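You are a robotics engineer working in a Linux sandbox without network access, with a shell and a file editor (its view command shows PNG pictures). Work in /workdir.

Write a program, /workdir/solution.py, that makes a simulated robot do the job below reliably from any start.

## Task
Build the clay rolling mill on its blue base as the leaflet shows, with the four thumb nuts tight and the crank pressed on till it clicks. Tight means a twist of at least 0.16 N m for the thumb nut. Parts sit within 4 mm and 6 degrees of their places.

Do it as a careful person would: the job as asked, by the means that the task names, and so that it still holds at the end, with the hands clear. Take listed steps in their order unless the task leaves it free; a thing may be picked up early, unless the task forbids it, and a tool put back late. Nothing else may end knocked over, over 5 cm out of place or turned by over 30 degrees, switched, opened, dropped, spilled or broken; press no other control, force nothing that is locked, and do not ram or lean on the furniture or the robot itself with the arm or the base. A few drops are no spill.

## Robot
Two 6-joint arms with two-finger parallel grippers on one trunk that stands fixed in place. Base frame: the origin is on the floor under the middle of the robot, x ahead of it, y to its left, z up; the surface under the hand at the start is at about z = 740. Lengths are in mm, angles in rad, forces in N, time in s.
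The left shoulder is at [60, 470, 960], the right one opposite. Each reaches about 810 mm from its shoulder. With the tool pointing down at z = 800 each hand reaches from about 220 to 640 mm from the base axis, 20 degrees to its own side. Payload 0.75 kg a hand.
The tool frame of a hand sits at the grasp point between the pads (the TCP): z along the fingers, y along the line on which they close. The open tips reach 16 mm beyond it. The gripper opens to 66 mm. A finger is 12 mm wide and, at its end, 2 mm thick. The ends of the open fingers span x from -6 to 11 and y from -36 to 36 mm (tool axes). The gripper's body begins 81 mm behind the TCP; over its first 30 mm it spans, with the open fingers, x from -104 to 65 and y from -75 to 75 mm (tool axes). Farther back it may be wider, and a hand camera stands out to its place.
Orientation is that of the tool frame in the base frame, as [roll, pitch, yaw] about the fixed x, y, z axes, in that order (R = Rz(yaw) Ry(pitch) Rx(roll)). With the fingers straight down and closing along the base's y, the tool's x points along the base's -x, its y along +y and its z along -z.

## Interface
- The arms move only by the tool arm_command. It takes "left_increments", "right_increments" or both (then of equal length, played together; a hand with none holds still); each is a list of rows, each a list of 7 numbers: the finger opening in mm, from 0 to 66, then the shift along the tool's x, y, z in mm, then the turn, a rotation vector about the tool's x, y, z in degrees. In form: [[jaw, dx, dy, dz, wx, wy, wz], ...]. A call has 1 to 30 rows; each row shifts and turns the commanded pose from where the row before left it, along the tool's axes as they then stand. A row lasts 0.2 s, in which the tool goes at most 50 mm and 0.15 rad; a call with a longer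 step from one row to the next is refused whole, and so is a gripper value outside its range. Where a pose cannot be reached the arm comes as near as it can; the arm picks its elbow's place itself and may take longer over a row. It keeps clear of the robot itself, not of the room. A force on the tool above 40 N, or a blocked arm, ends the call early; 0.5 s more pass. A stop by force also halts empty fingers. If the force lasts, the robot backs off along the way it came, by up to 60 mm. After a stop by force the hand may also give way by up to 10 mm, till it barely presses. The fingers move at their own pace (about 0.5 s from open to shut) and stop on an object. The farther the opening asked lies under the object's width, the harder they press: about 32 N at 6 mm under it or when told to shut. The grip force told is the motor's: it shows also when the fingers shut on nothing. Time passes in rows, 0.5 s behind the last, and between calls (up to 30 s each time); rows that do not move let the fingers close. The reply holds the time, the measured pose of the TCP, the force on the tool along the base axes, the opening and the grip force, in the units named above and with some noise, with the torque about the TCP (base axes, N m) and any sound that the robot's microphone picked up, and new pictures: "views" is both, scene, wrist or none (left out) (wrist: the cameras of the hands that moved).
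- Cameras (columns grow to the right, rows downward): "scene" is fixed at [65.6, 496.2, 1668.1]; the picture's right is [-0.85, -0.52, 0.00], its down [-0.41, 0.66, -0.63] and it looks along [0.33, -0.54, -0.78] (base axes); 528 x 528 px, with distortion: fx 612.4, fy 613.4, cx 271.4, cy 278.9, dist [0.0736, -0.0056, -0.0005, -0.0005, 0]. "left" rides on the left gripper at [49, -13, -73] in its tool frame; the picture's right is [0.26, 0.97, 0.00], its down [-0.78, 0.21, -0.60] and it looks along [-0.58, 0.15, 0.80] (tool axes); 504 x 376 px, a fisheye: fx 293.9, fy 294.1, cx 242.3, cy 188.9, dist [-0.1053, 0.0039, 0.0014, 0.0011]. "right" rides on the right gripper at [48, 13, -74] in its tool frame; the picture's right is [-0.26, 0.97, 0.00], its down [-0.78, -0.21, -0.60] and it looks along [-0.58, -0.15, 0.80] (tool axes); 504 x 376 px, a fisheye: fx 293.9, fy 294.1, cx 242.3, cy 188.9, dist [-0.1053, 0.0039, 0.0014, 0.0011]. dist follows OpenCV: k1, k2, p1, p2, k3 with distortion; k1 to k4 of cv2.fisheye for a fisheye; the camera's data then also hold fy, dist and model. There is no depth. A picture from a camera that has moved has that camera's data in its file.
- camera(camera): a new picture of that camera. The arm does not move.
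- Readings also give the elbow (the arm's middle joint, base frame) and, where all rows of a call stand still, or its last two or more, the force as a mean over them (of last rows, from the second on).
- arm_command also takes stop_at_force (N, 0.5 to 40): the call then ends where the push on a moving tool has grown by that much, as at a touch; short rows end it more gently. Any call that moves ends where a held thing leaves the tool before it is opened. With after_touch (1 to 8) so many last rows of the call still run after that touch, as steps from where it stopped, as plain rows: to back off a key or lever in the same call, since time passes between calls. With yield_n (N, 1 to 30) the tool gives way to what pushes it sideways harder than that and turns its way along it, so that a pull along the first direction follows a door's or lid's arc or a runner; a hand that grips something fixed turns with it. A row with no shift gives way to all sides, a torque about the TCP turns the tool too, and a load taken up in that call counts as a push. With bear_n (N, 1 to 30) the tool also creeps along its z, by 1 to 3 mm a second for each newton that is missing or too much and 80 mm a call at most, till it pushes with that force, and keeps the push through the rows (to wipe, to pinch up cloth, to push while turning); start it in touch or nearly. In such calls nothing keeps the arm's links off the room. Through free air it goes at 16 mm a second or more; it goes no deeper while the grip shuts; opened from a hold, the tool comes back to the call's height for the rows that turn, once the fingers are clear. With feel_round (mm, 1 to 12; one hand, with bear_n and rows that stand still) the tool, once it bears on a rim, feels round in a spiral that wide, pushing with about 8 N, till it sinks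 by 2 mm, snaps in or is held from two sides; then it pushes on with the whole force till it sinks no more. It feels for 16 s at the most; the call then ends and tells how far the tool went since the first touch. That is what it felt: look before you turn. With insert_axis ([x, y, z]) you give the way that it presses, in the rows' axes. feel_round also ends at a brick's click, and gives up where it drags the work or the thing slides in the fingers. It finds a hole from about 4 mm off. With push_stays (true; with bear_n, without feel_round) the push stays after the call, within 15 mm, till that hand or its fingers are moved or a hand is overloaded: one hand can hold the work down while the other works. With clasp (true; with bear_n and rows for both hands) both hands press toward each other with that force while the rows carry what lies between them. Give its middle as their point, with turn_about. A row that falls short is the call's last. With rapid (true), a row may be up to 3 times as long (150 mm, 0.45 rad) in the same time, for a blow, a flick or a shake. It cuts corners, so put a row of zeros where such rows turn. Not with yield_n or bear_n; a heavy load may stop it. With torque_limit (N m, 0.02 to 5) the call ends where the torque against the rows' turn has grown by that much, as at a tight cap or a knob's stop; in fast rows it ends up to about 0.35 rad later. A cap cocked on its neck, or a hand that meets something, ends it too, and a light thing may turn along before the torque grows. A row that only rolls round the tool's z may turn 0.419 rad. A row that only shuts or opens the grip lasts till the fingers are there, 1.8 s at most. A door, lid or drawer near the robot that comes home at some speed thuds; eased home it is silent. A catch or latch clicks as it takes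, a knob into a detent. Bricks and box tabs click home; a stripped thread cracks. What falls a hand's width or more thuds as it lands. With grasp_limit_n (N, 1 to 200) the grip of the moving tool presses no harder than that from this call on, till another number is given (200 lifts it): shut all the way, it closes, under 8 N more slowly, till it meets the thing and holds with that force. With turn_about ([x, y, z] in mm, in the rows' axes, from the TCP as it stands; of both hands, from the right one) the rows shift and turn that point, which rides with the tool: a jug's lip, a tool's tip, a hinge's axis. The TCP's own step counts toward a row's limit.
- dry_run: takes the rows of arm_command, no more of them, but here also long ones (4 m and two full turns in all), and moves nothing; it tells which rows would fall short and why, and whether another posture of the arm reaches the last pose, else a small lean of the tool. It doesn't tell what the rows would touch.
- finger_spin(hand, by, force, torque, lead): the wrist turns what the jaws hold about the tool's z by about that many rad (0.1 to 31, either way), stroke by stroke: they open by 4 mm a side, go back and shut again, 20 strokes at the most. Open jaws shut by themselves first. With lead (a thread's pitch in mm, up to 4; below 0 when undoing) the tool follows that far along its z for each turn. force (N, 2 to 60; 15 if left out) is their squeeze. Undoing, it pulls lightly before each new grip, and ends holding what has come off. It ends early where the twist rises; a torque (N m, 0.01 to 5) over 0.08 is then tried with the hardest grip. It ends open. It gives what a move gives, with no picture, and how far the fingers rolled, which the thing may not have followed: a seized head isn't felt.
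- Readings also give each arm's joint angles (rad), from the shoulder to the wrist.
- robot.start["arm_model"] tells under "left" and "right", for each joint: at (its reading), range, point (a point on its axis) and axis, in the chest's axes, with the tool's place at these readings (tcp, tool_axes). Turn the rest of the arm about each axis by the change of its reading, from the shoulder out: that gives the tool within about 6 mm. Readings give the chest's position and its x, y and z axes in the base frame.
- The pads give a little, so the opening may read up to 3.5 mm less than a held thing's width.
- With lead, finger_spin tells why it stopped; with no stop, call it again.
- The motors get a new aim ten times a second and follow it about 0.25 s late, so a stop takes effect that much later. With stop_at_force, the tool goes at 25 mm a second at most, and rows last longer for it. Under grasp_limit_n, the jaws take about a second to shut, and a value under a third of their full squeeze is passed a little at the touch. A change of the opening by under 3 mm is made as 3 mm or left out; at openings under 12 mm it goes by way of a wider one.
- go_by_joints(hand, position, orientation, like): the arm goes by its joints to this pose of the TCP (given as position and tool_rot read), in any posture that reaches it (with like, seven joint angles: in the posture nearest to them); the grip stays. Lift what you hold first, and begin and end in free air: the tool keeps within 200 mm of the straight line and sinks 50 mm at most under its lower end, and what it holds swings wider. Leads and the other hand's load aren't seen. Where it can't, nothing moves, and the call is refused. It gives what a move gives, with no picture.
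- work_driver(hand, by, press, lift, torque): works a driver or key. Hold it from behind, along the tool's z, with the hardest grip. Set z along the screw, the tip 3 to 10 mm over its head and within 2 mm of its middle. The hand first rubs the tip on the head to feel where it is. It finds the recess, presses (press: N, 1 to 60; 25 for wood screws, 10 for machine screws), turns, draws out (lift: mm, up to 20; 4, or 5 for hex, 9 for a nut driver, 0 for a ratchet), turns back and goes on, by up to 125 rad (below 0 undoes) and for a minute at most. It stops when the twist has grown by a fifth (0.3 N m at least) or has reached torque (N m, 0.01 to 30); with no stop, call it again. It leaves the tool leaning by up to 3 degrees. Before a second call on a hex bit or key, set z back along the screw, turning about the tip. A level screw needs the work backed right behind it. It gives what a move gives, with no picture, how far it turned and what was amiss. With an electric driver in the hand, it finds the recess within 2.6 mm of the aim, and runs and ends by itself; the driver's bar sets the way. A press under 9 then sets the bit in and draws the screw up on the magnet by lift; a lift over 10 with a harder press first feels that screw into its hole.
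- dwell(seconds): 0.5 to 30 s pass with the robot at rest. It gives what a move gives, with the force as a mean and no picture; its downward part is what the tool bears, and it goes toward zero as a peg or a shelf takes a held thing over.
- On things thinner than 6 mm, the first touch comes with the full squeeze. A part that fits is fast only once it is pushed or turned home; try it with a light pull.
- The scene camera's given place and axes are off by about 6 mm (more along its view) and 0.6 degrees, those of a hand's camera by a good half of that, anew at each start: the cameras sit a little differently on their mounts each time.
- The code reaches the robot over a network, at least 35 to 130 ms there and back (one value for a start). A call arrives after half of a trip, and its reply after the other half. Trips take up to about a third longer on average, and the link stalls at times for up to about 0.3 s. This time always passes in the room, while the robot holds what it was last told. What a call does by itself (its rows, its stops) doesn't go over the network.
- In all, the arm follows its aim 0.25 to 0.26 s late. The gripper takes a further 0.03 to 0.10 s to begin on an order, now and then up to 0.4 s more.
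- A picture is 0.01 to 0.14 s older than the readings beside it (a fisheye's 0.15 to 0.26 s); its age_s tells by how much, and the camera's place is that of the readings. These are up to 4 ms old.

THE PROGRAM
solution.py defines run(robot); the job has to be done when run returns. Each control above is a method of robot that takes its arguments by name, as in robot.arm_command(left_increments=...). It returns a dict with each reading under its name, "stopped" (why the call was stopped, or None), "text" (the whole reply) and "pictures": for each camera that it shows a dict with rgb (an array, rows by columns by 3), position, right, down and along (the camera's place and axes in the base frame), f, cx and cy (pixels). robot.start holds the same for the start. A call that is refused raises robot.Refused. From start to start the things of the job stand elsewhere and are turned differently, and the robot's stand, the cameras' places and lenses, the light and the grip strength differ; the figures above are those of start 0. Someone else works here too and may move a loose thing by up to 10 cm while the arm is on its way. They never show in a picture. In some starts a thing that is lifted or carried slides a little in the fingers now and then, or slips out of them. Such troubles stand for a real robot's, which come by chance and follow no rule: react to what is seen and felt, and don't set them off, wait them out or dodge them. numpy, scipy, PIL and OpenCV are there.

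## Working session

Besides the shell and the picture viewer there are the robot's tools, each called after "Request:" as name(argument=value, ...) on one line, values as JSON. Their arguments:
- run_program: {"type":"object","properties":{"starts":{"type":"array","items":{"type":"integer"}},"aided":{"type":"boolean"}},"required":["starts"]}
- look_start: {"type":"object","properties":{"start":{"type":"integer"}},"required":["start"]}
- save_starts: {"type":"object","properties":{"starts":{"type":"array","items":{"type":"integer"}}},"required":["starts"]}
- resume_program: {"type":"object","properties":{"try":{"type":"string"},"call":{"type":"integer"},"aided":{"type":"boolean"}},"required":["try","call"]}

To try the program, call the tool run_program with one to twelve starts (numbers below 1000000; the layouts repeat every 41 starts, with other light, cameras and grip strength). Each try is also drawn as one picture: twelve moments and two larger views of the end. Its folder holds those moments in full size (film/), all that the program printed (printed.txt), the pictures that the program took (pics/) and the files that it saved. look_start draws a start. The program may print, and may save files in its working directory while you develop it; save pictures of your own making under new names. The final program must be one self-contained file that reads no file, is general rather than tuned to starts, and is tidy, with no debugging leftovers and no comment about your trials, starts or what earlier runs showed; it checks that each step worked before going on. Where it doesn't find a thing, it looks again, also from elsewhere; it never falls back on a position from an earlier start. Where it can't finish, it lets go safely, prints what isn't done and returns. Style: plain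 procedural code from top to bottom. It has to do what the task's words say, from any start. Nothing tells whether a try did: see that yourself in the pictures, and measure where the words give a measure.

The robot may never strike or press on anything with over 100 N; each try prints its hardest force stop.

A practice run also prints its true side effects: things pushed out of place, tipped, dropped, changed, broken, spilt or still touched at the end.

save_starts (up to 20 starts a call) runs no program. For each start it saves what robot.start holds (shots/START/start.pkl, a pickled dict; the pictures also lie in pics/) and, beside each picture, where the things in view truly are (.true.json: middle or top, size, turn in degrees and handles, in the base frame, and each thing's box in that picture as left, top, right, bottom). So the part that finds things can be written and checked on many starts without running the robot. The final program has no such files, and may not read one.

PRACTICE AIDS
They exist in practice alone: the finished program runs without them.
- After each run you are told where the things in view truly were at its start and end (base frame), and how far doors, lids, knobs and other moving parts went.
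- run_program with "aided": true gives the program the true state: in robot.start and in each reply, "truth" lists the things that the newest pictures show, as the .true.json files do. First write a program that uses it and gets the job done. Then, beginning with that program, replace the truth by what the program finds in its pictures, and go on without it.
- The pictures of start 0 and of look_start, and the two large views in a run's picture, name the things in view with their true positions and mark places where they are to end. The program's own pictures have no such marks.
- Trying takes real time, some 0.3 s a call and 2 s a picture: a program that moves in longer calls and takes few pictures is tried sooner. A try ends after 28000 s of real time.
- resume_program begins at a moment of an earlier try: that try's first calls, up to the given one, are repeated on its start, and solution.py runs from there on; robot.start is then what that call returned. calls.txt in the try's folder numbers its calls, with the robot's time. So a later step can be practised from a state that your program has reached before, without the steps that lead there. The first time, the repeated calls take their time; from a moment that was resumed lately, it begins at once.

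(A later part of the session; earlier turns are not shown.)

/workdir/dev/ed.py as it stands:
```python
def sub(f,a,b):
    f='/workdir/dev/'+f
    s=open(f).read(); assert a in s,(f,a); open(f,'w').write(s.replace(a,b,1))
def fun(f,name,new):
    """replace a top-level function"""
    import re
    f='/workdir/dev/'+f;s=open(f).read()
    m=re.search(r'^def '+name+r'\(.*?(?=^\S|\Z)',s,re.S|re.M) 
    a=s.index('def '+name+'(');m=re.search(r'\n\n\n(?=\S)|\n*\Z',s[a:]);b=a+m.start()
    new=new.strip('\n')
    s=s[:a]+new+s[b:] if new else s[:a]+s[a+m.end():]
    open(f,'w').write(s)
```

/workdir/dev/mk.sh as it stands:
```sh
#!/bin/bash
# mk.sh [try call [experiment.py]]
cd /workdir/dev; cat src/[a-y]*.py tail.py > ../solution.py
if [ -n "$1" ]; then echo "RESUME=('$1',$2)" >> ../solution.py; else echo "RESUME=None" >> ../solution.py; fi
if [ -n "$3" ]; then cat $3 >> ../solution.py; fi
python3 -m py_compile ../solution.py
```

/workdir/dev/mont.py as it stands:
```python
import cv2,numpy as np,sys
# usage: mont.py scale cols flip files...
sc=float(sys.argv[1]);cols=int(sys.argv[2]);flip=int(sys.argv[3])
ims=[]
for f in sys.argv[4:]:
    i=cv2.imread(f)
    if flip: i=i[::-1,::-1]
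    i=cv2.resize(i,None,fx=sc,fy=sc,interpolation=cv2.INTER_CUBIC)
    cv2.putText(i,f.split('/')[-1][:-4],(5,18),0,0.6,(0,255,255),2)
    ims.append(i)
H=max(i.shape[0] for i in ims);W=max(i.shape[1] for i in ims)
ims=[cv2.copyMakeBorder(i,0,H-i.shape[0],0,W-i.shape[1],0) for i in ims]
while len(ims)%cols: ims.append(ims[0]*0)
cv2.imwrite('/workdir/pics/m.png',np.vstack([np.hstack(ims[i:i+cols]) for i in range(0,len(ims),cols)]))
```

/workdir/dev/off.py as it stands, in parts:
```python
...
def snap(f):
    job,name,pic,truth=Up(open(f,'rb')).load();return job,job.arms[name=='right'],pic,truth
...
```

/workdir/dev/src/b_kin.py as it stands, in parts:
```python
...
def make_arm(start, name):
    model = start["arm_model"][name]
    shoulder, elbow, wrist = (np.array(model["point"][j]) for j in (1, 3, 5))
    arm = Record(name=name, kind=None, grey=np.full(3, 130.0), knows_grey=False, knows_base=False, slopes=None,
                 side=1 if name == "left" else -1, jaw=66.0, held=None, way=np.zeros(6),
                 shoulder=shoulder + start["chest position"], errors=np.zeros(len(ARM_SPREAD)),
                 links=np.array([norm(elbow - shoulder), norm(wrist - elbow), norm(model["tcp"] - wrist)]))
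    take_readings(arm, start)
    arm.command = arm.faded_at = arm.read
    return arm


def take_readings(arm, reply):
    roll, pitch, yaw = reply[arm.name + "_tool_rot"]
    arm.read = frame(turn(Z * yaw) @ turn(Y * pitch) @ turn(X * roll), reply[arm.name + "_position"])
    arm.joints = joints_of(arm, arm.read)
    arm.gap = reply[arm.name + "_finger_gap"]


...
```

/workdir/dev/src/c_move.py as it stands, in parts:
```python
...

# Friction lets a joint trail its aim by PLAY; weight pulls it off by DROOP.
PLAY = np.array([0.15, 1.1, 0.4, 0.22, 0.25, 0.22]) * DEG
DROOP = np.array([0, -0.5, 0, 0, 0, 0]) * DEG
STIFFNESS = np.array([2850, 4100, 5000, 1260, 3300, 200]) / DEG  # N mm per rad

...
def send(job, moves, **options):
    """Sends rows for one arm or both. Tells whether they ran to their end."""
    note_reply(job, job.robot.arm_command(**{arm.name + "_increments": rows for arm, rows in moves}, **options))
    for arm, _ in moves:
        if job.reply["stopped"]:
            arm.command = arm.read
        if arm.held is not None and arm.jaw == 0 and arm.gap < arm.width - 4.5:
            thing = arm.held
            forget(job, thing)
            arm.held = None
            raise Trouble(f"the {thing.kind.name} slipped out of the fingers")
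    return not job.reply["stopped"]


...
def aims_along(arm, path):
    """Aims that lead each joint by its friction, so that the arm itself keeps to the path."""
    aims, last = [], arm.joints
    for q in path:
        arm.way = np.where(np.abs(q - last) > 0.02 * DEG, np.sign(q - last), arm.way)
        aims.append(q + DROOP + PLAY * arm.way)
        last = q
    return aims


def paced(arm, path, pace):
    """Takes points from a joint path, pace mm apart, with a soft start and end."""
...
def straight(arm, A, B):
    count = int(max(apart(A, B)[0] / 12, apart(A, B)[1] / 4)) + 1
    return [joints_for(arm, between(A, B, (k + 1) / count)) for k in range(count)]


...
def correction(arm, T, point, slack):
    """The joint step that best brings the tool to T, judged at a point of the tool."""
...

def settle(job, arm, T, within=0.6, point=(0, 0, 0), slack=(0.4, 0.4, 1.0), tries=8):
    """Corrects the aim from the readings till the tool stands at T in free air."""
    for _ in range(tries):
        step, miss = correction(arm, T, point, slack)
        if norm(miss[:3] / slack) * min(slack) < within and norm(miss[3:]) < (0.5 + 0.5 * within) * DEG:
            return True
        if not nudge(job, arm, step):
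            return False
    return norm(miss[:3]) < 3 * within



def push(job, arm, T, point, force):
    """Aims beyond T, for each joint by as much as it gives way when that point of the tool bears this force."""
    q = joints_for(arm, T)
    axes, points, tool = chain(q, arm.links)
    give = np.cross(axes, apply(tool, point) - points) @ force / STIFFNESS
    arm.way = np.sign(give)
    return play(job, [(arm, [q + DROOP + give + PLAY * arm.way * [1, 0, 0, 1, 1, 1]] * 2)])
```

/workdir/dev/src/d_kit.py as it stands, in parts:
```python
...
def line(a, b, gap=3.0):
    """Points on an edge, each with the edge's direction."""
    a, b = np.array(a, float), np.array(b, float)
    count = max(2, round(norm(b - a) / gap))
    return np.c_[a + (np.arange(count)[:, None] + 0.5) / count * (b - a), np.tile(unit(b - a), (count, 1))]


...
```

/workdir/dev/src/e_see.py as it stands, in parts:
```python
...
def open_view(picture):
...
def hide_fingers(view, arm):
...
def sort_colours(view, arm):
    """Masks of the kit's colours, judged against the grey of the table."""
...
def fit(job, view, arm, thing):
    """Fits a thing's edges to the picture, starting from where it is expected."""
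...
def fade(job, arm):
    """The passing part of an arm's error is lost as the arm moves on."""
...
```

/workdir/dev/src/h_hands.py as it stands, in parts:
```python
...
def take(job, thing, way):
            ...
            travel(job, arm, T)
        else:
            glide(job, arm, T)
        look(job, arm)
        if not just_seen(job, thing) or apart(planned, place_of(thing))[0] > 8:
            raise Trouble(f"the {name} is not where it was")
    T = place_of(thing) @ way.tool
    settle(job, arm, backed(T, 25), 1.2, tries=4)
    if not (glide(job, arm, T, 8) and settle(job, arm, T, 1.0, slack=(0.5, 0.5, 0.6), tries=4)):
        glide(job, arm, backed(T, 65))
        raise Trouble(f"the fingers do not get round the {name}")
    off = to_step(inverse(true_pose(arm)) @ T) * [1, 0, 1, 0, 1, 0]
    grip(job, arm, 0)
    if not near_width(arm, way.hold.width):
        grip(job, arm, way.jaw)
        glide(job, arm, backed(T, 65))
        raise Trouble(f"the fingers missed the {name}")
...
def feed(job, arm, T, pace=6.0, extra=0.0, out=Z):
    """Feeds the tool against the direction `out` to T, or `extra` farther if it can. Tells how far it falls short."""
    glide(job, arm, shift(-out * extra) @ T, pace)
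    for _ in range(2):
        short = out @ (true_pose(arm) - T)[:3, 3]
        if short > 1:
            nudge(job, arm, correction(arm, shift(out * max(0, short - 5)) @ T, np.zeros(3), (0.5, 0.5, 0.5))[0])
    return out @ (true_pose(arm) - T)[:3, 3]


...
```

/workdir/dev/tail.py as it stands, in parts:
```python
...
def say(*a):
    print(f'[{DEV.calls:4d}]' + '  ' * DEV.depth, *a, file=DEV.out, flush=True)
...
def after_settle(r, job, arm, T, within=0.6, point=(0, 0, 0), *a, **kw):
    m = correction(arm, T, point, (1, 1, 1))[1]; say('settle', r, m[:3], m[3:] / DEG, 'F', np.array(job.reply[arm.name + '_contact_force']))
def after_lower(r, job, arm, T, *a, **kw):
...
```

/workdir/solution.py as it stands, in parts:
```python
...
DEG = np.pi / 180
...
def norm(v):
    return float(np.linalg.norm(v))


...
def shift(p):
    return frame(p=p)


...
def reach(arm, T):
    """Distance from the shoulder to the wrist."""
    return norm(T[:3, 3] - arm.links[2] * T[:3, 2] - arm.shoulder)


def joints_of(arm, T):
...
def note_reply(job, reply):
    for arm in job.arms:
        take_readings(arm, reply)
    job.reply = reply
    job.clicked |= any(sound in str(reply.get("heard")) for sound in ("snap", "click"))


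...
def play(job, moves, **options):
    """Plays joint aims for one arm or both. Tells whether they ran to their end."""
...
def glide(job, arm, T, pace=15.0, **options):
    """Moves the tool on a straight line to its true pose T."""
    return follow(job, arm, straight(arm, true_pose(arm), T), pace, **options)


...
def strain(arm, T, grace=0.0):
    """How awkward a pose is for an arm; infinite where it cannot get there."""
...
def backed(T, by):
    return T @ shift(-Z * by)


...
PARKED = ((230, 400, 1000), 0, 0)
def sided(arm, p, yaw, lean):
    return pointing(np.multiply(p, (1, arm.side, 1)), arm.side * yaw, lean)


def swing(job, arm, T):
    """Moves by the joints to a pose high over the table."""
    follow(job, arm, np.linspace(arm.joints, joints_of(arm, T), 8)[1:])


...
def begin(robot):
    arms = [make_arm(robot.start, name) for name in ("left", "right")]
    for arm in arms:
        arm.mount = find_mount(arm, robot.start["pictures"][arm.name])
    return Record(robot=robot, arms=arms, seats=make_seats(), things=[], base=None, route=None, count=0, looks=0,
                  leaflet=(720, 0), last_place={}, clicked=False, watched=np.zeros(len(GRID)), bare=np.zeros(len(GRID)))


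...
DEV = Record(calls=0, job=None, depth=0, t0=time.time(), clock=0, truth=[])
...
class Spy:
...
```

```bash
cd /workdir && grep -B7 'do not get round' runs/028_start1/out.txt | grep -E 'take|settle|TROUBLE' | cut -c1-150; grep -B7 'do not get round' runs/028_start2/out.txt | grep -E 'take|settle|TROUBLE' | cut -c1-150;  grep -B5 -A3 'not where' runs/028_start0/out.txt | cut -c1-170; grep -h 'settle' runs/028_*/out.txt | awk '{print $3,$4}' | grep -o -E 'True|False' | sort | uniq -c
```

```text
[ 208]     take bearing block#133@[655. -76. 740.] way(right c9.1 lean40 at[ 0.  0. 31.] jaw37)
[ 216]       settle True [-0.4 -0.   2.3] [ 0.5 -0.6 -0.4] F [-4.5 -1.5 -7.4]
[ 221]       settle False [0.3 0.5 3.1] [ 0.5 -0.6 -0.2] F [11.7  6.3 -8.8]
[ 222]       TROUBLE the fingers do not get round the bearing block
[ 283]   take idle roller#132@[536. 247. 763.] way(left c1.6 lean-10 at[0. 0. 8.] jaw46)
[ 291]     settle True [-0.5  0.   0.3] [ 0.2 -0.2 -0.2] F [-7.   3.4 -6.4]
[ 296]     settle False [ 1.3 -0.9  3.2] [ 0.  -0.7  0. ] F [-1.7  1.5 -7.7]
[ 297]     TROUBLE the fingers do not get round the idle roller
[ 297]   take idle roller#132@[536. 247. 763.] way(left c1.6 lean-10 at[0. 0. 8.] jaw46)
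[ 303]     settle True [-0.  -0.4  2.3] [ 0.2 -0.6 -0.3] F [13.7 -8.  -3.3]
[ 308]     settle False [1.  0.1 1.4] [ 0.1 -0.4 -0.3] F [-4.7  3.8 -6.6]
[ 309]     TROUBLE the fingers do not get round the idle roller
[ 309]   take idle roller#132@[536. 247. 763.] way(left c1.6 lean-10 at[0. 0. 8.] jaw46)
[ 314]     settle True [-0.   0.5  1.5] [ 0.1 -0.2 -0.4] F [ 5.7 -3.   4.5]
[ 319]     settle False [ 0.2 -0.7  1.8] [ 0.2 -0.3  0.3] F [ 5.  -1.8 -5.7]
[ 320]     TROUBLE the fingers do not get round the idle roller
[ 320]   take idle roller#132@[536. 248. 763.] way(left c1.6 lean-10 at[0. 0. 8.] jaw46)
[ 325]     settle True [0.2 0.4 1.9] [ 0.3 -0.5 -0.3] F [ 5.8 -3.2  3.5]
[ 330]     settle False [-0.9 -0.3  0.6] [ 0.2 -0.3 -0.2] F [-3.6  2.4 -6.7]
[ 331]     TROUBLE the fingers do not get round the idle roller
[ 387]   take feed board#177@[ 584. -321.  740.] way(right c2.6 lean10 at[ 0.   0.  65.5] jaw66)
[ 394]     settle True [0.4 0.5 2.3] [-0.3 -0.5  0.1] F [22.4  8.7 -4.2]
[ 399]     settle False [0.3 0.4 2.5] [-0.4 -0.5  0.3] F [-3.8 -1.6 -7.3]
[ 400]     TROUBLE the fingers do not get round the feed board
[ 460]   take spacer#180@[ 663. -211.  740.] way(right c8.9 lean20 at[ 0.  0. 38.] jaw37)
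[ 469]     settle True [-0.1 -1.1  1.1] [ 0.2 -0.2 -0.1] F [16.4  4.9 -8.3]
[ 474]     settle False [ 0.1  0.2 -0.1] [-0.1 -0.3 -0.1] F [ 3.7  1.4 -6.6]
[ 475]     TROUBLE the fingers do not get round the spacer
[ 475]   take spacer#180@[ 663. -211.  740.] way(right c8.9 lean20 at[ 0.  0. 38.] jaw37)
[ 482]     settle True [ 0.2 -0.4  2.7] [ 0.1 -0.7 -0.1] F [24.1  8.3 -6.5]
[ 487]     settle False [0.5 1.1 1.9] [ 0.2 -0.4 -0.3] F [12.4  5.  -8.1]
[ 488]     TROUBLE the fingers do not get round the spacer
[ 582]   take cap#164@[ 381. -200.  740.] way(right c2.2 lean0 at[ 0.  0. 31.] jaw34)
[ 588]     settle True [-0.1 -0.3  0.4] [-0.   0.1 -0.2] F [5.  2.6 5. ]
[ 593]     settle False [0.7 0.8 1. ] [-0.1 -0.5  0.2] F [ 2.9  1.4 -7. ]
[ 594]     TROUBLE the fingers do not get round the cap
[  57]     take thumb nut#75@[629.  74. 740.] way(left c2.6 lean46 at[-5.7  0.  22.4] jaw39)
[  65]       settle True [-1.9 -0.  -0.9] [ 0.5  0.4 -0. ] F [11.7 -5.5 -6. ]
[  70]       settle False [-1.8 -0.9 -1.2] [ 0.2 -0.   0.2] F [-5.1  2.5 -2.2]
[  71]       TROUBLE the fingers do not get round the thumb nut
[ 660]   take feed board#106@[ 565. -283.  740.] way(right c1.7 lean10 at[ 0.   0.  65.5] jaw66)
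[ 668]     settle True [-1.3 -0.8 -0.5] [-0.4 -0.5  0.1] F [-3.4 -2.9 -8.1]
[ 673]     settle False [-0.1 -0.2  3.3] [-0.4 -0.9  0. ] F [21.4  9.  -5.8]
[ 674]     TROUBLE the fingers do not get round the feed board
[ 934]   take feed board#106@[ 573. -275.  740.] way(right c1.7 lean10 at[ 0.   0.  65.5] jaw66)
[ 942]     settle True [-1.6 -0.6  0.2] [-0.7 -0.6  0. ] F [14.9  8.2 -4.6]
[ 947]     settle False [ 1.1 -0.1  2.9] [-0.2 -1.   0.2] F [21.9  9.7 -4.9]
[ 948]     TROUBLE the fingers do not get round the feed board
[1200]   take feed board#106@[ 581. -268.  740.] way(right c1.9 lean10 at[ 0.   0.  65.5] jaw66)
[1208]     settle False [0.7 0.7 3.5] [-0.2 -1.2 -0.1] F [-4.6 -1.8 -7.1]
[1213]     settle False [-0.6 -0.5  0.6] [-0.5 -0.9 -0. ] F [-3.7 -1.5 -9.1]
[1214]     TROUBLE the fingers do not get round the feed board
[ 129] CHECKPOINT fill_seat clock 249 real 177
[ 129] fill_seat seat:bearing block[ 0.  66.2 16. ]
[ 129]   take bearing block#73@[381. 378. 740.] way(left c2.0 lean-10 at[ 0.  0. 31.] jaw34)
[ 131]     look l gap33.6 spa70:1.0/1.0/s1.0 cap72:0.8/1.0/s0.6 bea73:1.0/1.0/s2.5
[ 133]     look l gap33.6 spa70:1.0/1.0/s1.0 cap72:0.8/1.0/s0.8
[ 133]     TROUBLE the bearing block is not where it was
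[ 133] CHECKPOINT fill_seat clock 257 real 182
[ 133] fill_seat seat:bearing block[ 0.  66.2 16. ]
[ 133]   take bearing block#73@[381. 378. 740.] way(left c2.0 lean-10 at[ 0.  0. 31.] jaw34)
--
[ 441] CHECKPOINT fill_seat clock 722 real 400
[ 441] fill_seat seat:cap[  0.  -66.2  83. ]
[ 441]   take cap#71@[ 379. -297.  740.] way(right c1.7 lean0 at[ 0.  0. 31.] jaw34)
[ 444]       FORGET cap#71@[ 379. -297.  740.]
[ 444]     look r gap34.3 bas69:0.8/1.0/s2.1 cap247:1.0/1.0/s1.1
[ 444]     TROUBLE the cap is not where it was
[ 444] CHECKPOINT fill_seat clock 731 real 404
[ 444] fill_seat seat:cap[  0.  -66.2  83. ]
[ 444]   take cap#247@[ 366. -213.  740.] way(right c1.7 lean0 at[ 0.  0. 31.] jaw34)
     68 False
    447 True
```

```bash
cd /workdir && cat > dev/x2.py <<'E'
def run(robot):
    DEV.out = open('out.txt', 'w'); DEV.robot = Spy(robot); DEV.trace = []
    job = begin(DEV.robot); DEV.job = job
    rng = np.random.default_rng(int(abs(robot.start['left_position'][0]) * 10))
    note_reply(job, robot.start)
    swing(job, job.arms[1], sided(job.arms[1], *PARKED))
    for arm in job.arms:
        for far in (585, 500):
            for _ in range(500):
                T = sided(arm, (rng.uniform(300, 600), rng.uniform(0, 350), 915), rng.uniform(-60, 30), rng.uniform(-10, 20))
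                if abs(reach(arm, shift(-Z*20) @ T) - far + 5) < 8 and strain(arm, T) < 20: break
            swing(job, arm, shift(Z * 40) @ T); glide(job, arm, T)
            c = joints_of(arm, arm.command)
            for j, n, d in ((1, 24, 0.25), (2, 16, 0.2), (0, 10, 0.1), (4, 10, -0.2)):
                for k in list(range(n)) + list(range(n, -1, -1)):
                    q = c.copy(); q[j] -= k * d * DEG * (1 if j != 2 else -1)
                    play(job, [(arm, [q])])
        swing(job, arm, sided(arm, *PARKED))
    pickle.dump((DEV.trace, [(a.shoulder, a.links) for a in job.arms]), open('trace.pkl', 'wb'))
E
dev/mk.sh; cat dev/x2.py >> solution.py; python3 dev/mont.py 0.8 2 0 runs/028_start0/v0131.jpg runs/028_start0/v0133.jpg
```

```text
(no output)
```

Request:
run_program(starts=[1,2])

```text
start 1: the program ran to its end; ended at 422 s after 507 calls; force stops 0; side effects: none; picture: runs/032_start1/film.png
truly, at the start (base frame, mm): bearing block middle [376.0, 93.0, 755.0], turned -92.0 degrees; bearing block middle [652.0, -79.0, 755.0], turned -22.0 degrees; spacer block middle [530.0, 400.0, 758.0], turned 12.0 degrees; spacer block middle [659.0, -213.0, 758.0], turned -5.0 degrees; cap block middle [417.0, 219.0, 755.0], turned -53.0 degrees; cap block middle [356.0, -81.0, 755.0], turned -161.0 degrees; idle roller middle [536.0, 243.0, 762.0], turned 165.0 degrees; drive roller middle [601.0, 216.0, 762.0], turned 164.0 degrees; feed board middle [556.0, -145.0, 775.0], turned 2.0 degrees; feed board middle [581.0, -322.0, 775.0], turned 108.0 degrees; thumb nut middle [440.0, -247.0, 749.0], turned 66.0 degrees; thumb nut middle [393.0, 28.0, 749.0], turned 160.0 degrees; thumb nut middle [434.0, -122.0, 749.0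], turned -6.0 degrees; thumb nut middle [532.0, -230.0, 749.0], turned 8.0 degrees; hand crank middle [447.0, -399.0, 751.0], turned 21.0 degrees; rolling mill base middle [520.0, 0.0, 803.0], turned -90.0 degrees
truly, at the end (base frame, mm): bearing block middle [376.0, 93.0, 755.0], turned -92.0 degrees; bearing block middle [652.0, -79.0, 755.0], turned -22.0 degrees; spacer block middle [530.0, 400.0, 758.0], turned 12.0 degrees; spacer block middle [659.0, -213.0, 758.0], turned -5.0 degrees; cap block middle [417.0, 219.0, 755.0], turned -53.0 degrees; cap block middle [356.0, -81.0, 755.0], turned -161.0 degrees; idle roller middle [536.0, 243.0, 762.0], turned 165.0 degrees; drive roller middle [601.0, 216.0, 762.0], turned 164.0 degrees; feed board middle [556.0, -145.0, 775.0], turned 2.0 degrees; feed board middle [581.0, -322.0, 775.0], turned 108.0 degrees; thumb nut middle [440.0, -247.0, 749.0], turned 66.0 degrees; thumb nut middle [393.0, 28.0, 749.0], turned 160.0 degrees; thumb nut middle [434.0, -122.0, 749.0], turned -6.0 degrees; thumb nut middle [532.0, -230.0, 749.0], turned 8.0 degrees; hand crank middle [447.0, -399.0, 751.0], turned 21.0 degrees; painted chiminea middle [500.0, 530.0, 753.0], turned -90.0 degrees

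start 2: the program ran to its end; ended at 419 s after 507 calls; force stops 0; side effects: none; picture: runs/032_start2/film.png
truly, at the start (base frame, mm): bearing block middle [381.0, 233.0, 755.0], turned -150.0 degrees; bearing block middle [363.0, -92.0, 755.0], turned -58.0 degrees; spacer block middle [458.0, 404.0, 758.0], turned 99.0 degrees; spacer block middle [351.0, -419.0, 758.0], turned 27.0 degrees; cap block middle [299.0, 376.0, 755.0], turned -29.0 degrees; cap block middle [437.0, -144.0, 755.0], turned 3.0 degrees; idle roller middle [456.0, 250.0, 762.0], turned -175.0 degrees; drive roller middle [527.0, 246.0, 762.0], turned -176.0 degrees; feed board middle [541.0, -126.0, 775.0], turned -59.0 degrees; feed board middle [557.0, -287.0, 775.0], turned -37.0 degrees; thumb nut middle [294.0, 160.0, 749.0], turned -81.0 degrees; thumb nut middle [600.0, 232.0, 749.0], turned -98.0 degrees; thumb nut middle [351.0, 82.0, 749.0], turned 15.0 degrees; thumb nut middle [628.0, 84.0, 749.0], turned -87.0 degrees; hand crank middle [394.0, -242.0, 751.0], turned -6.0 degrees; rolling mill base middle [470.0, 50.0, 803.0], turned -90.0 degrees
truly, at the end (base frame, mm): bearing block middle [381.0, 233.0, 755.0], turned -150.0 degrees; bearing block middle [363.0, -92.0, 755.0], turned -58.0 degrees; spacer block middle [458.0, 404.0, 758.0], turned 99.0 degrees; spacer block middle [351.0, -419.0, 758.0], turned 27.0 degrees; cap block middle [299.0, 376.0, 755.0], turned -29.0 degrees; cap block middle [437.0, -144.0, 755.0], turned 3.0 degrees; idle roller middle [456.0, 250.0, 762.0], turned -175.0 degrees; drive roller middle [527.0, 246.0, 762.0], turned -176.0 degrees; feed board middle [541.0, -126.0, 775.0], turned -59.0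 degrees; feed board middle [557.0, -287.0, 775.0], turned -37.0 degrees; thumb nut middle [294.0, 160.0, 749.0], turned -81.0 degrees; thumb nut middle [600.0, 232.0, 749.0], turned -98.0 degrees; thumb nut middle [351.0, 82.0, 749.0], turned 15.0 degrees; thumb nut middle [628.0, 84.0, 749.0], turned -87.0 degrees; hand crank middle [394.0, -242.0, 751.0], turned -6.0 degrees; square window wall middle [345.0, -552.0, 778.0], turned 0.0 degrees
```

View /workdir/pics/m.png

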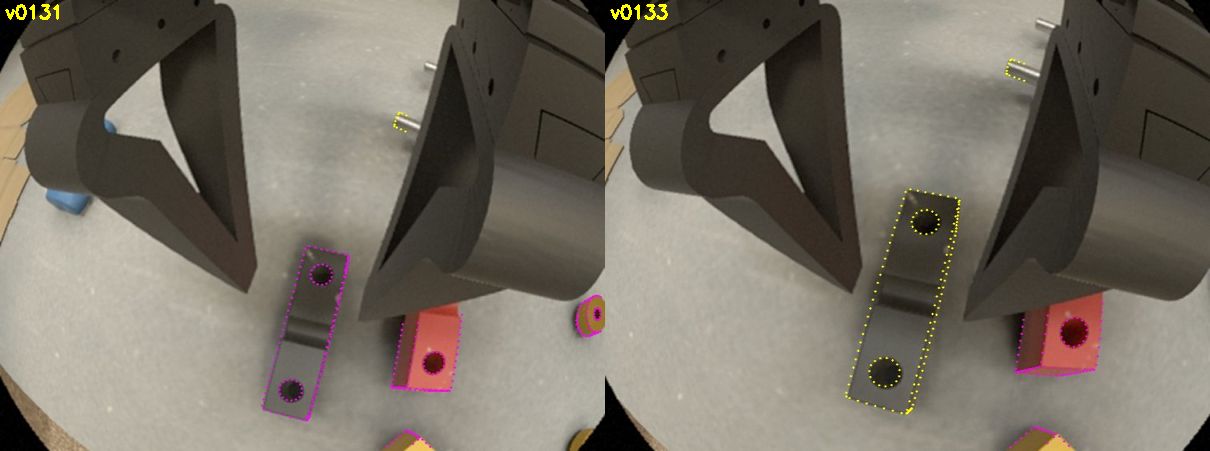

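```bash
cd /workdir/dev && cat plot.py | head -30; cat > q6.py <<'E'
from off import *
job,arm,pic,truth=snap('../runs/028_start0/s0133.pkl')
view=open_view(pic);view.known=np.zeros_like(view.free);view.fits=[];hide_fingers(view,arm);sort_colours(view,arm);fade(job,arm)
t=[t for t in job.things if t.number==73][0];r=fit(job,view,arm,t);print(r.share,r.support,r.shown,r.surprise,arm.grey,np.percentile(view.tints[r.shape],[10,50,90],axis=0))
ims=[]
for run in('032_start1','032_start2'):
  tr,geo=pickle.load(open(f'../runs/{run}/trace.pkl','rb'))
  for a,name in enumerate(('left','right')):
    arm=Record(name=name,shoulder=geo[a][0],links=geo[a][1])
    D=[]
    for n,nm,kw,r in tr:
        if r['rows'].get(name+'_increments')==1:
            take_readings(arm,r);D.append(np.r_[joints_of(arm,r['cmd'][a][0]),arm.joints]/DEG)
    D=np.array(D);per=49+33+21+21
    for p in range(2):
        E=D[p*per:(p+1)*per];im=np.full((200,640,3),255,np.uint8);o=0
        for col,(j,n) in enumerate(((1,49),(2,33),(0,21),(4,21))):
            S=E[o:o+n];o+=n
            x=S[:,j]-S[:,j].min();y=S[:,j]-S[:,6+j]
            W=[250,150,100,100][col];x0=[0,260,420,530][col]
            for g in(-2,-1,0,1): cv2.line(im,(x0,int(80-g*50)),(x0+W,int(80-g*50)),(200,200,200) if g else (120,120,120))
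            P=np.c_[x0+x/x.max()*W,80-y*50].astype(np.int32);cv2.polylines(im,[P[:n//2+1]],False,(0,0,255));cv2.polylines(im,[P[n//2:]],False,(255,0,0))
        cv2.putText(im,f'{run} {name} {p}',(5,12),0,.4,(0,0,0));ims.append(im)
cv2.imwrite('../pics/m.png',np.vstack([np.hstack(ims[k:k+2]) for k in range(0,8,2)]))
E
python3 q6.py
```

```text
import numpy as np,cv2
def plot(series,w=420,h=330,title='',lim=None):
    im=np.full((h,w,3),255,np.uint8);P=np.vstack([np.c_[s[0],s[1]] for s in series]);lo=P.min(0);hi=P.max(0)+1e-9
    f=lambda p:(int(35+(p[0]-lo[0])/(hi[0]-lo[0])*(w-45)),int(h-20-(p[1]-lo[1])/(hi[1]-lo[1])*(h-40)))
    for s,c in zip(series,[(200,0,0),(0,0,220),(0,150,0),(150,0,150),(0,140,200),(90,90,90)]*3):
        pts=[f(p) for p in np.c_[s[0],s[1]]]
        for a,b in zip(pts,pts[1:]):
            if len(s)<3: cv2.line(im,a,b,c,1)
        for a in pts: cv2.circle(im,a,2,c,-1)
    cv2.putText(im,f'{title} x {lo[0]:.2f}..{hi[0]:.2f} y {lo[1]:.2f}..{hi[1]:.2f}',(5,12),0,.4,(0,0,0));return im
def grid(ims,cols,name='/workdir/pics/m.png'):
    ims=list(ims)+[ims[0]*0]*(-len(ims)%cols);cv2.imwrite(name,np.vstack([np.hstack(ims[i:i+cols]) for i in range(0,len(ims),cols)]))
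0.9125 0.9380530973451328 1.0 6.071945102134315 [141.72 137.81 124.14] [[ 0.   -0.14 -1.66]
 [ 0.04 -0.06 -1.15]
 [ 0.09  0.01 -0.6 ]]
```

View /workdir/pics/m.png

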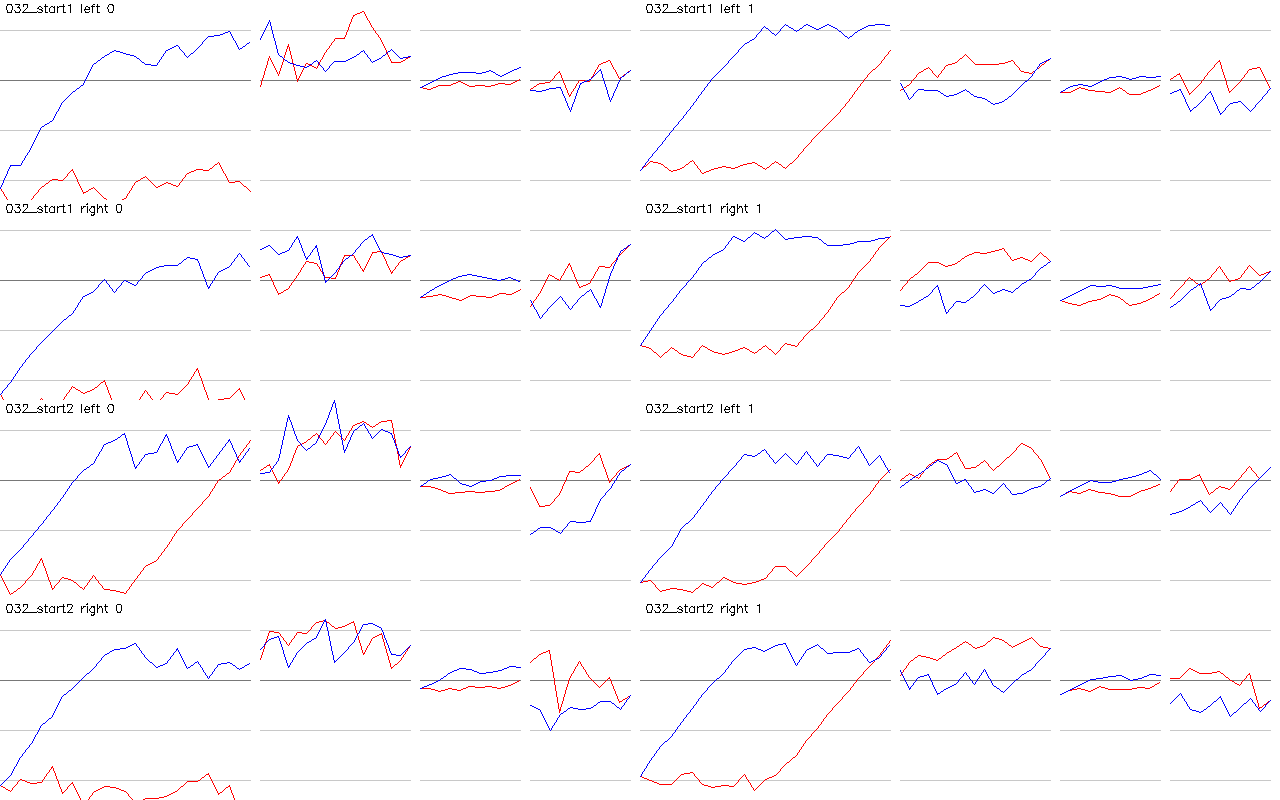

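```bash
cd /workdir/dev && cat > q7.py <<'E'
from off import *
for run in('032_start1','032_start2'):
  tr,geo=pickle.load(open(f'../runs/{run}/trace.pkl','rb'))
  for a,name in enumerate(('left','right')):
    arm=Record(name=name,shoulder=geo[a][0],links=geo[a][1])
    D=[];R=[];P=[]
    for n,nm,kw,r in tr:
        if r['rows'].get(name+'_increments')==1:
            take_readings(arm,r);D.append(arm.joints/DEG);j=np.array(r[name+'_joint angles'])/DEG;R.append(j[[0,1,3,4,5,6]])
    D=np.array(D);R=np.array(R)
    print(name,D[0],R[0])
    for p in range(2):
        d,r=D[p*124:(p+1)*124],R[p*124:(p+1)*124]
        print('   ',(d-r).mean(0),(d-r).std(0),(d+r).std(0)[[0,5]])
print(R[:30,[1,2,4]].T,D[:30,[1,2,4]].T)
E
python3 q7.py
```

```text
left [-54.66  61.42  28.06  -1.84  92.33 -56.67] [54.72 50.08 39.42  1.89 92.3  56.61]
    [-109.28   11.25  -11.29   -4.07    0.01 -113.18] [0.42 0.08 0.13 0.16 0.09 0.12] [0.03 0.06]
    [-61.85  11.23 -11.23   3.84  -0.03 -15.51] [0.45 0.04 0.06 0.08 0.07 0.15] [0.03 0.07]
right [37.55 60.43 29.46  7.52 95.28 58.36] [37.59 49.22 40.68  7.62 95.23 58.33]
    [  0.02  11.17 -11.15  -0.02  -0.06   0.02] [0.04 0.07 0.12 0.05 0.09 0.05] [0.41 0.17]
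    [ -0.02  11.19 -11.16   0.01  -0.07   0.01] [0.03 0.04 0.06 0.04 0.06 0.05] [0.42 0.18]
left [-52.46  58.03  34.15  -0.05  87.02   5.16] [52.48 46.81 45.38  0.11 86.97 -5.1 ]
    [-105.11   11.21  -11.23   -0.01   -0.02   10.28] [0.41 0.06 0.12 0.16 0.09 0.11] [0.03 0.06]
    [-26.64  11.25 -11.28 -30.06   0.03  99.5 ] [0.42 0.05 0.07 0.25 0.07 0.43] [0.04 0.07]
right [44.84 60.84 28.27 -4.12 88.17 54.19] [44.81 49.62 39.48 -4.13 88.18 54.09]
    [  0.02  11.34 -11.46  -0.03   0.1    0.05] [0.04 0.07 0.13 0.05 0.1  0.06] [0.5  0.36]
    [ -0.02  11.28 -11.33  -0.02   0.02   0.03] [0.04 0.04 0.06 0.05 0.06 0.07] [0.4  0.34]
[[49.62 49.62 48.59 48.47 47.9  47.73 47.61 47.5  47.21 47.1  46.93 46.7  46.12 45.89 45.49 45.49 45.38 44.81 44.58 44.   43.89 43.77 43.49 43.37 43.09 42.97 42.97
  42.97 42.91 42.91]
 [39.48 39.59 41.08 41.2  41.31 41.48 41.08 40.91 40.91 41.02 40.62 40.62 40.91 41.08 41.2  41.31 41.08 41.2  41.48 41.71 41.83 41.6  41.6  41.02 41.2  41.6  41.71
  41.83 42.   41.88]
 [88.18 88.18 86.97 86.92 86.92 86.92 87.09 87.49 87.09 87.32 87.38 87.38 87.2  87.32 86.92 87.09 87.32 87.2  87.32 86.92 87.09 87.2  86.97 87.49 87.09 86.8  86.8
  86.57 86.69 86.69]] [[60.84 60.79 59.91 59.86 59.19 59.09 58.85 58.76 58.63 58.44 58.18 58.02 57.53 57.21 56.93 56.82 56.85 56.11 56.07 55.29 55.36 55.12 54.8  54.8  54.42 54.46 54.36
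  54.32 54.23 54.28]
 [28.27 28.36 29.66 29.76 30.05 30.01 29.81 29.57 29.29 29.55 29.18 29.24 29.3  29.65 29.65 29.81 29.51 29.8  29.73 30.37 30.18 30.16 30.18 29.53 29.75 29.92 30.11
  30.37 30.55 30.41]
 [88.17 88.14 87.06 87.01 86.89 87.03 87.16 87.48 87.26 87.37 87.49 87.49 87.38 87.44 87.03 87.24 87.54 87.22 87.57 86.92 87.25 87.16 87.04 87.58 87.22 87.06 86.97
  86.69 86.76 86.85]]
```

```bash
cd /workdir && cp dev/src/c_move.py dev/c_move_old.py && python3 - <<'E'
import sys; sys.path.insert(0,'dev')
from ed import *
sub('src/c_move.py',"""# Friction lets a joint trail its aim by PLAY; weight pulls it off by DROOP.
PLAY = np.array([0.15, 1.1, 0.4, 0.22, 0.25, 0.22]) * DEG
DROOP = np.array([0, -0.5, 0, 0, 0, 0]) * DEG
""","""# Friction lets a joint trail its aim by PLAY; weight pulls it off by about DROOP.
PLAY = np.array([0.14, 1.3, 0.3, 0.22, 0.25, 0.22]) * DEG
DROOP = np.array([0, -0.55, 0.2, 0, -0.15, 0]) * DEG
""")
sub('src/c_move.py',"aims.append(q + DROOP + PLAY * arm.way)","aims.append(q + DROOP + arm.lead + PLAY * arm.way)")
sub('src/c_move.py',"[q + DROOP + give","[q + DROOP + arm.lead + give")
sub('src/b_kin.py',"held=None, way=np.zeros(6),","held=None, way=np.zeros(6), lead=np.zeros(6),")
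fun('src/c_move.py','follow','''
def follow(job, arm, path, pace=35.0, free=True, **options):
    """Moves along a joint path. In free air, what the joints fall short by is added to their later aims."""
    ended = play(job, [(arm, aims_along(arm, paced(arm, path, pace)))], **options)
    if ended and free:
        arm.lead = np.clip(arm.lead + 0.6 * np.clip(path[-1] - arm.joints, -0.8 * DEG, 0.8 * DEG), -DEG, DEG)
    return ended
''')
fun('src/c_move.py','nudge','''
def nudge(job, arm, step, stuck=0):
    """Moves the joints by a small step. One that turns round, or that is stuck, has its friction to overcome first."""
    active = np.abs(step) > np.array([0.03, 0.12, 0.07, 0.12, 0.12, 0.15]) * DEG
    way = np.where(active, np.sign(step), arm.way)
    friction = PLAY * np.where(way != arm.way, [1, 1.7, 1, 1, 1, 1], stuck * np.array([0, 0.2, 0, 0, 0, 0]))
    arm.way = way
    return play(job, [(arm, [joints_of(arm, arm.command) + active * (0.9 * step + way * friction)])])
''')
fun('src/c_move.py','settle','''
def settle(job, arm, T, within=0.6, point=(0, 0, 0), slack=(0.4, 0.4, 1.0), tries=8):
    """Corrects the aim from the readings till the tool stands at T in free air. Tells by how much it is still off."""
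    stuck = 0
    for left in range(tries, -1, -1):
        step, miss = correction(arm, T, point, slack)
        near = norm(miss[:3] / slack) * min(slack) < within and norm(miss[3:]) < (0.5 + 0.5 * within) * DEG
        before = arm.joints
        if near or left == 0 or not nudge(job, arm, step, stuck):
            return norm(miss[:3])
        stuck = np.sign(step) * (arm.joints - before) < 0.1 * DEG
''')
sub('src/h_hands.py',"""    if not (glide(job, arm, T, 8) and settle(job, arm, T, 1.0, slack=(0.5, 0.5, 0.6), tries=4)):""","""    glide(job, arm, shift(Z) @ T, 8)
    if settle(job, arm, T, 1.0, slack=(0.5, 0.5, 0.6), tries=6) > 4.5:""")
sub('src/h_hands.py',"glide(job, arm, shift(-out * extra) @ T, pace)","glide(job, arm, shift(-out * extra) @ T, pace, free=False)")
sub('tail.py',"            DEV.job = job\n            begin","            for a_ in job.arms: vars(a_).setdefault('lead', np.zeros(6))\n            DEV.job = job\n            begin")
sub('tail.py',"say('settle', r, m[:3]","say('settle', m[:3]")
E
cat > dev/x2.py <<'E'
NEW = dict(globals())
def run(robot):
    DEV.out = open('out.txt', 'w'); DEV.robot = Spy(robot); DEV.trace = []
    job = begin(DEV.robot); DEV.job = job
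    rng = np.random.default_rng(int(abs(robot.start['left_position'][0]) * 10))
    note_reply(job, robot.start)
    swing(job, job.arms[1], sided(job.arms[1], *PARKED)); R = []
    def miss(arm, T): m = correction(arm, T, (0, 0, 0), (1, 1, 1))[1]; return np.r_[m[:3], m[3:] / DEG, DEV.calls]
    for arm in job.arms:
        for far in (585, 500, 570, 450, 550, 585, 520, 560, 575, 540):
            for _ in range(900):
                T = sided(arm, (rng.uniform(300, 600), rng.uniform(0, 350), 900), rng.uniform(-60, 30), rng.uniform(-10, 20))
                if abs(reach(arm, T) - far + 5) < 8 and strain(arm, T) < 20: break
            for variant in (0, 1):
                if variant == 0: exec(open('/workdir/dev/c_move_old.py').read(), globals())
                else: globals().update({k: NEW[k] for k in ('PLAY', 'DROOP', 'aims_along', 'follow', 'nudge', 'settle')})
                swing(job, arm, sided(arm, (330, 250, 1000), 0, 0))
                follow(job, arm, list(np.linspace(arm.joints, joints_of(arm, backed(T, 100)), 8)[1:]) + straight(arm, backed(T, 100), backed(T, 65)))
                glide(job, arm, backed(T, 25)); r = [miss(arm, backed(T, 25))]
                settle(job, arm, backed(T, 25), 1.2, tries=4); r.append(miss(arm, backed(T, 25)))
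                glide(job, arm, shift(Z * variant) @ T, 8); r.append(miss(arm, T))
                settle(job, arm, T, 1.0, slack=(0.5, 0.5, 0.6), tries=4 + 2 * variant); r.append(miss(arm, T))
                T2 = shift(rng.uniform(-1, 1, 3) * [1, 1, 0] - Z) @ T
                settle(job, arm, T2, 0.4); r.append(miss(arm, T2))
                glide(job, arm, shift(-8 * Z) @ T2, 3); r.append(miss(arm, shift(-8 * Z) @ T2))
                R.append((variant, far, np.array(r)))
        swing(job, arm, sided(arm, *PARKED))
    pickle.dump(R, open('R.pkl', 'wb'))
E
cat > dev/q8.py <<'E'
import pickle,numpy as np,sys,glob
np.set_printoptions(suppress=True,precision=2,linewidth=170)
R=[r for f in glob.glob(f'/workdir/runs/{sys.argv[1]}_*/R.pkl') for r in pickle.load(open(f,'rb'))]
for v in sorted({r[0] for r in R}):
    A=np.array([r[2] for r in R if r[0]==v]);print('variant',v,len(A))
    for k in range(A.shape[1]):
        lat=np.hypot(A[:,k,0],A[:,k,1]);ang=np.linalg.norm(A[:,k,3:6],axis=1)
        print(k,'lat',np.percentile(lat,[50,90,100]),'z',np.percentile(A[:,k,2],[0,10,50,90,100]),'ang',np.percentile(ang,[50,90]),'calls',(A[:,k,6]-A[:,max(k-1,0),6]).mean().round(1))
E
dev/mk.sh; cat dev/x2.py >> solution.py
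```

```text
(no output)
```

Request:
run_program(starts=[1,2], aided=true)

```text
start 1: the program ran to its end; ended at 760 s after 637 calls; force stops 0; side effects: none; picture: runs/033_start1/film.png
truly, at the start (base frame, mm): bearing block middle [376.0, 93.0, 755.0], turned -92.0 degrees; bearing block middle [652.0, -79.0, 755.0], turned -22.0 degrees; spacer block middle [530.0, 400.0, 758.0], turned 12.0 degrees; spacer block middle [659.0, -213.0, 758.0], turned -5.0 degrees; cap block middle [417.0, 219.0, 755.0], turned -53.0 degrees; cap block middle [356.0, -81.0, 755.0], turned -161.0 degrees; idle roller middle [536.0, 243.0, 762.0], turned 165.0 degrees; drive roller middle [601.0, 216.0, 762.0], turned 164.0 degrees; feed board middle [556.0, -145.0, 775.0], turned 2.0 degrees; feed board middle [581.0, -322.0, 775.0], turned 108.0 degrees; thumb nut middle [440.0, -247.0, 749.0], turned 66.0 degrees; thumb nut middle [393.0, 28.0, 749.0], turned 160.0 degrees; thumb nut middle [434.0, -122.0, 749.0], turned -6.0 degrees; thumb nut middle [532.0, -230.0, 749.0], turned 8.0 degrees; hand crank middle [447.0, -399.0, 751.0], turned 21.0 degrees; rolling mill base middle [520.0, 0.0, 803.0], turned -90.0 degrees
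truly, at the end (base frame, mm): bearing block middle [376.0, 93.0, 755.0], turned -92.0 degrees; bearing block middle [652.0, -79.0, 755.0], turned -22.0 degrees; spacer block middle [530.0, 400.0, 758.0], turned 12.0 degrees; spacer block middle [659.0, -213.0, 758.0], turned -5.0 degrees; cap block middle [417.0, 219.0, 755.0], turned -53.0 degrees; cap block middle [356.0, -81.0, 755.0], turned -161.0 degrees; idle roller middle [536.0, 243.0, 762.0], turned 165.0 degrees; drive roller middle [601.0, 216.0, 762.0], turned 164.0 degrees; feed board middle [556.0, -145.0, 775.0], turned 2.0 degrees; feed board middle [581.0, -322.0, 775.0], turned 108.0 degrees; thumb nut middle [440.0, -247.0, 749.0], turned 66.0 degrees; thumb nut middle [393.0, 28.0, 749.0], turned 160.0 degrees; thumb nut middle [434.0, -122.0, 749.0], turned -6.0 degrees; thumb nut middle [532.0, -230.0, 749.0], turned 8.0 degrees; hand crank middle [447.0, -399.0, 751.0], turned 21.0 degrees; painted chiminea middle [500.0, 530.0, 753.0], turned -90.0 degrees

start 2: the program ran to its end; ended at 772 s after 661 calls; force stops 3, the hardest at 40 N; side effects: none; picture: runs/033_start2/film.png
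truly, at the start (base frame, mm): bearing block middle [381.0, 233.0, 755.0], turned -150.0 degrees; bearing block middle [363.0, -92.0, 755.0], turned -58.0 degrees; spacer block middle [458.0, 404.0, 758.0], turned 99.0 degrees; spacer block middle [351.0, -419.0, 758.0], turned 27.0 degrees; cap block middle [299.0, 376.0, 755.0], turned -29.0 degrees; cap block middle [437.0, -144.0, 755.0], turned 3.0 degrees; idle roller middle [456.0, 250.0, 762.0], turned -175.0 degrees; drive roller middle [527.0, 246.0, 762.0], turned -176.0 degrees; feed board middle [541.0, -126.0, 775.0], turned -59.0 degrees; feed board middle [557.0, -287.0, 775.0], turned -37.0 degrees; thumb nut middle [294.0, 160.0, 749.0], turned -81.0 degrees; thumb nut middle [600.0, 232.0, 749.0], turned -98.0 degrees; thumb nut middle [351.0, 82.0, 749.0], turned 15.0 degrees; thumb nut middle [628.0, 84.0, 749.0], turned -87.0 degrees; hand crank middle [394.0, -242.0, 751.0], turned -6.0 degrees; rolling mill base middle [470.0, 50.0, 803.0], turned -90.0 degrees
truly, at the end (base frame, mm): bearing block middle [381.0, 233.0, 755.0], turned -150.0 degrees; bearing block middle [363.0, -92.0, 755.0], turned -58.0 degrees; spacer block middle [458.0, 404.0, 758.0], turned 99.0 degrees; spacer block middle [351.0, -419.0, 758.0], turned 27.0 degrees; cap block middle [299.0, 376.0, 755.0], turned -29.0 degrees; cap block middle [437.0, -144.0, 755.0], turned 3.0 degrees; idle roller middle [456.0, 250.0, 762.0], turned -175.0 degrees; drive roller middle [527.0, 246.0, 762.0], turned -176.0 degrees; feed board middle [541.0, -126.0, 775.0], turned -59.0 degrees; feed board middle [557.0, -287.0, 775.0], turned -37.0 degrees; thumb nut middle [294.0, 160.0, 749.0], turned -81.0 degrees; thumb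 nut middle [600.0, 232.0, 749.0], turned -98.0 degrees; thumb nut middle [351.0, 82.0, 749.0], turned 15.0 degrees; thumb nut middle [628.0, 84.0, 749.0], turned -87.0 degrees; hand crank middle [394.0, -242.0, 751.0], turned -6.0 degrees; square window wall middle [345.0, -552.0, 778.0], turned 0.0 degrees
```

```bash
cd /workdir && python3 dev/q8.py 033
```

```text
variant 0 40
0 lat [1.14 2.34 5.33] z [-24.68  -2.71   0.17   4.74   6.39] ang [0.53 0.76] calls 0.0
1 lat [0.67 1.12 1.79] z [-2.8  -1.66  0.87  2.48  3.38] ang [0.46 0.68] calls 1.8
2 lat [1.19 2.28 4.05] z [-10.1   -2.92   0.25   3.24   6.3 ] ang [0.43 0.76] calls 1.0
3 lat [0.64 1.55 1.88] z [-1.7  -1.02  0.5   2.83  5.5 ] ang [0.41 0.63] calls 3.2
4 lat [0.32 1.02 1.77] z [-3.4  -1.75 -0.2   0.94  3.  ] ang [0.39 0.61] calls 6.6
5 lat [1.12 2.24 2.65] z [-5.6  -3.81  0.    3.    7.  ] ang [0.38 0.65] calls 1.0
variant 1 40
0 lat [1.37 2.35 5.95] z [-44.68  -0.62   2.6    6.93  12.9 ] ang [0.44 0.94] calls 0.0
1 lat [0.66 1.17 1.82] z [-5.18 -2.24  0.8   2.28  3.13] ang [0.36 0.71] calls 1.8
2 lat [1.01 2.08 3.27] z [-8.3  -2.01  0.2   2.79  5.5 ] ang [0.33 0.56] calls 1.0
3 lat [0.54 0.95 1.7 ] z [-4.3  -1.31 -0.05  0.8   1.4 ] ang [0.33 0.46] calls 2.4
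4 lat [0.37 1.2  1.57] z [-4.   -1.52  0.45  1.61  2.3 ] ang [0.37 0.54] calls 6.5
5 lat [1.14 2.33 3.59] z [-3.9  -1.82  0.5   2.44  9.6 ] ang [0.34 0.48] calls 1.0
```

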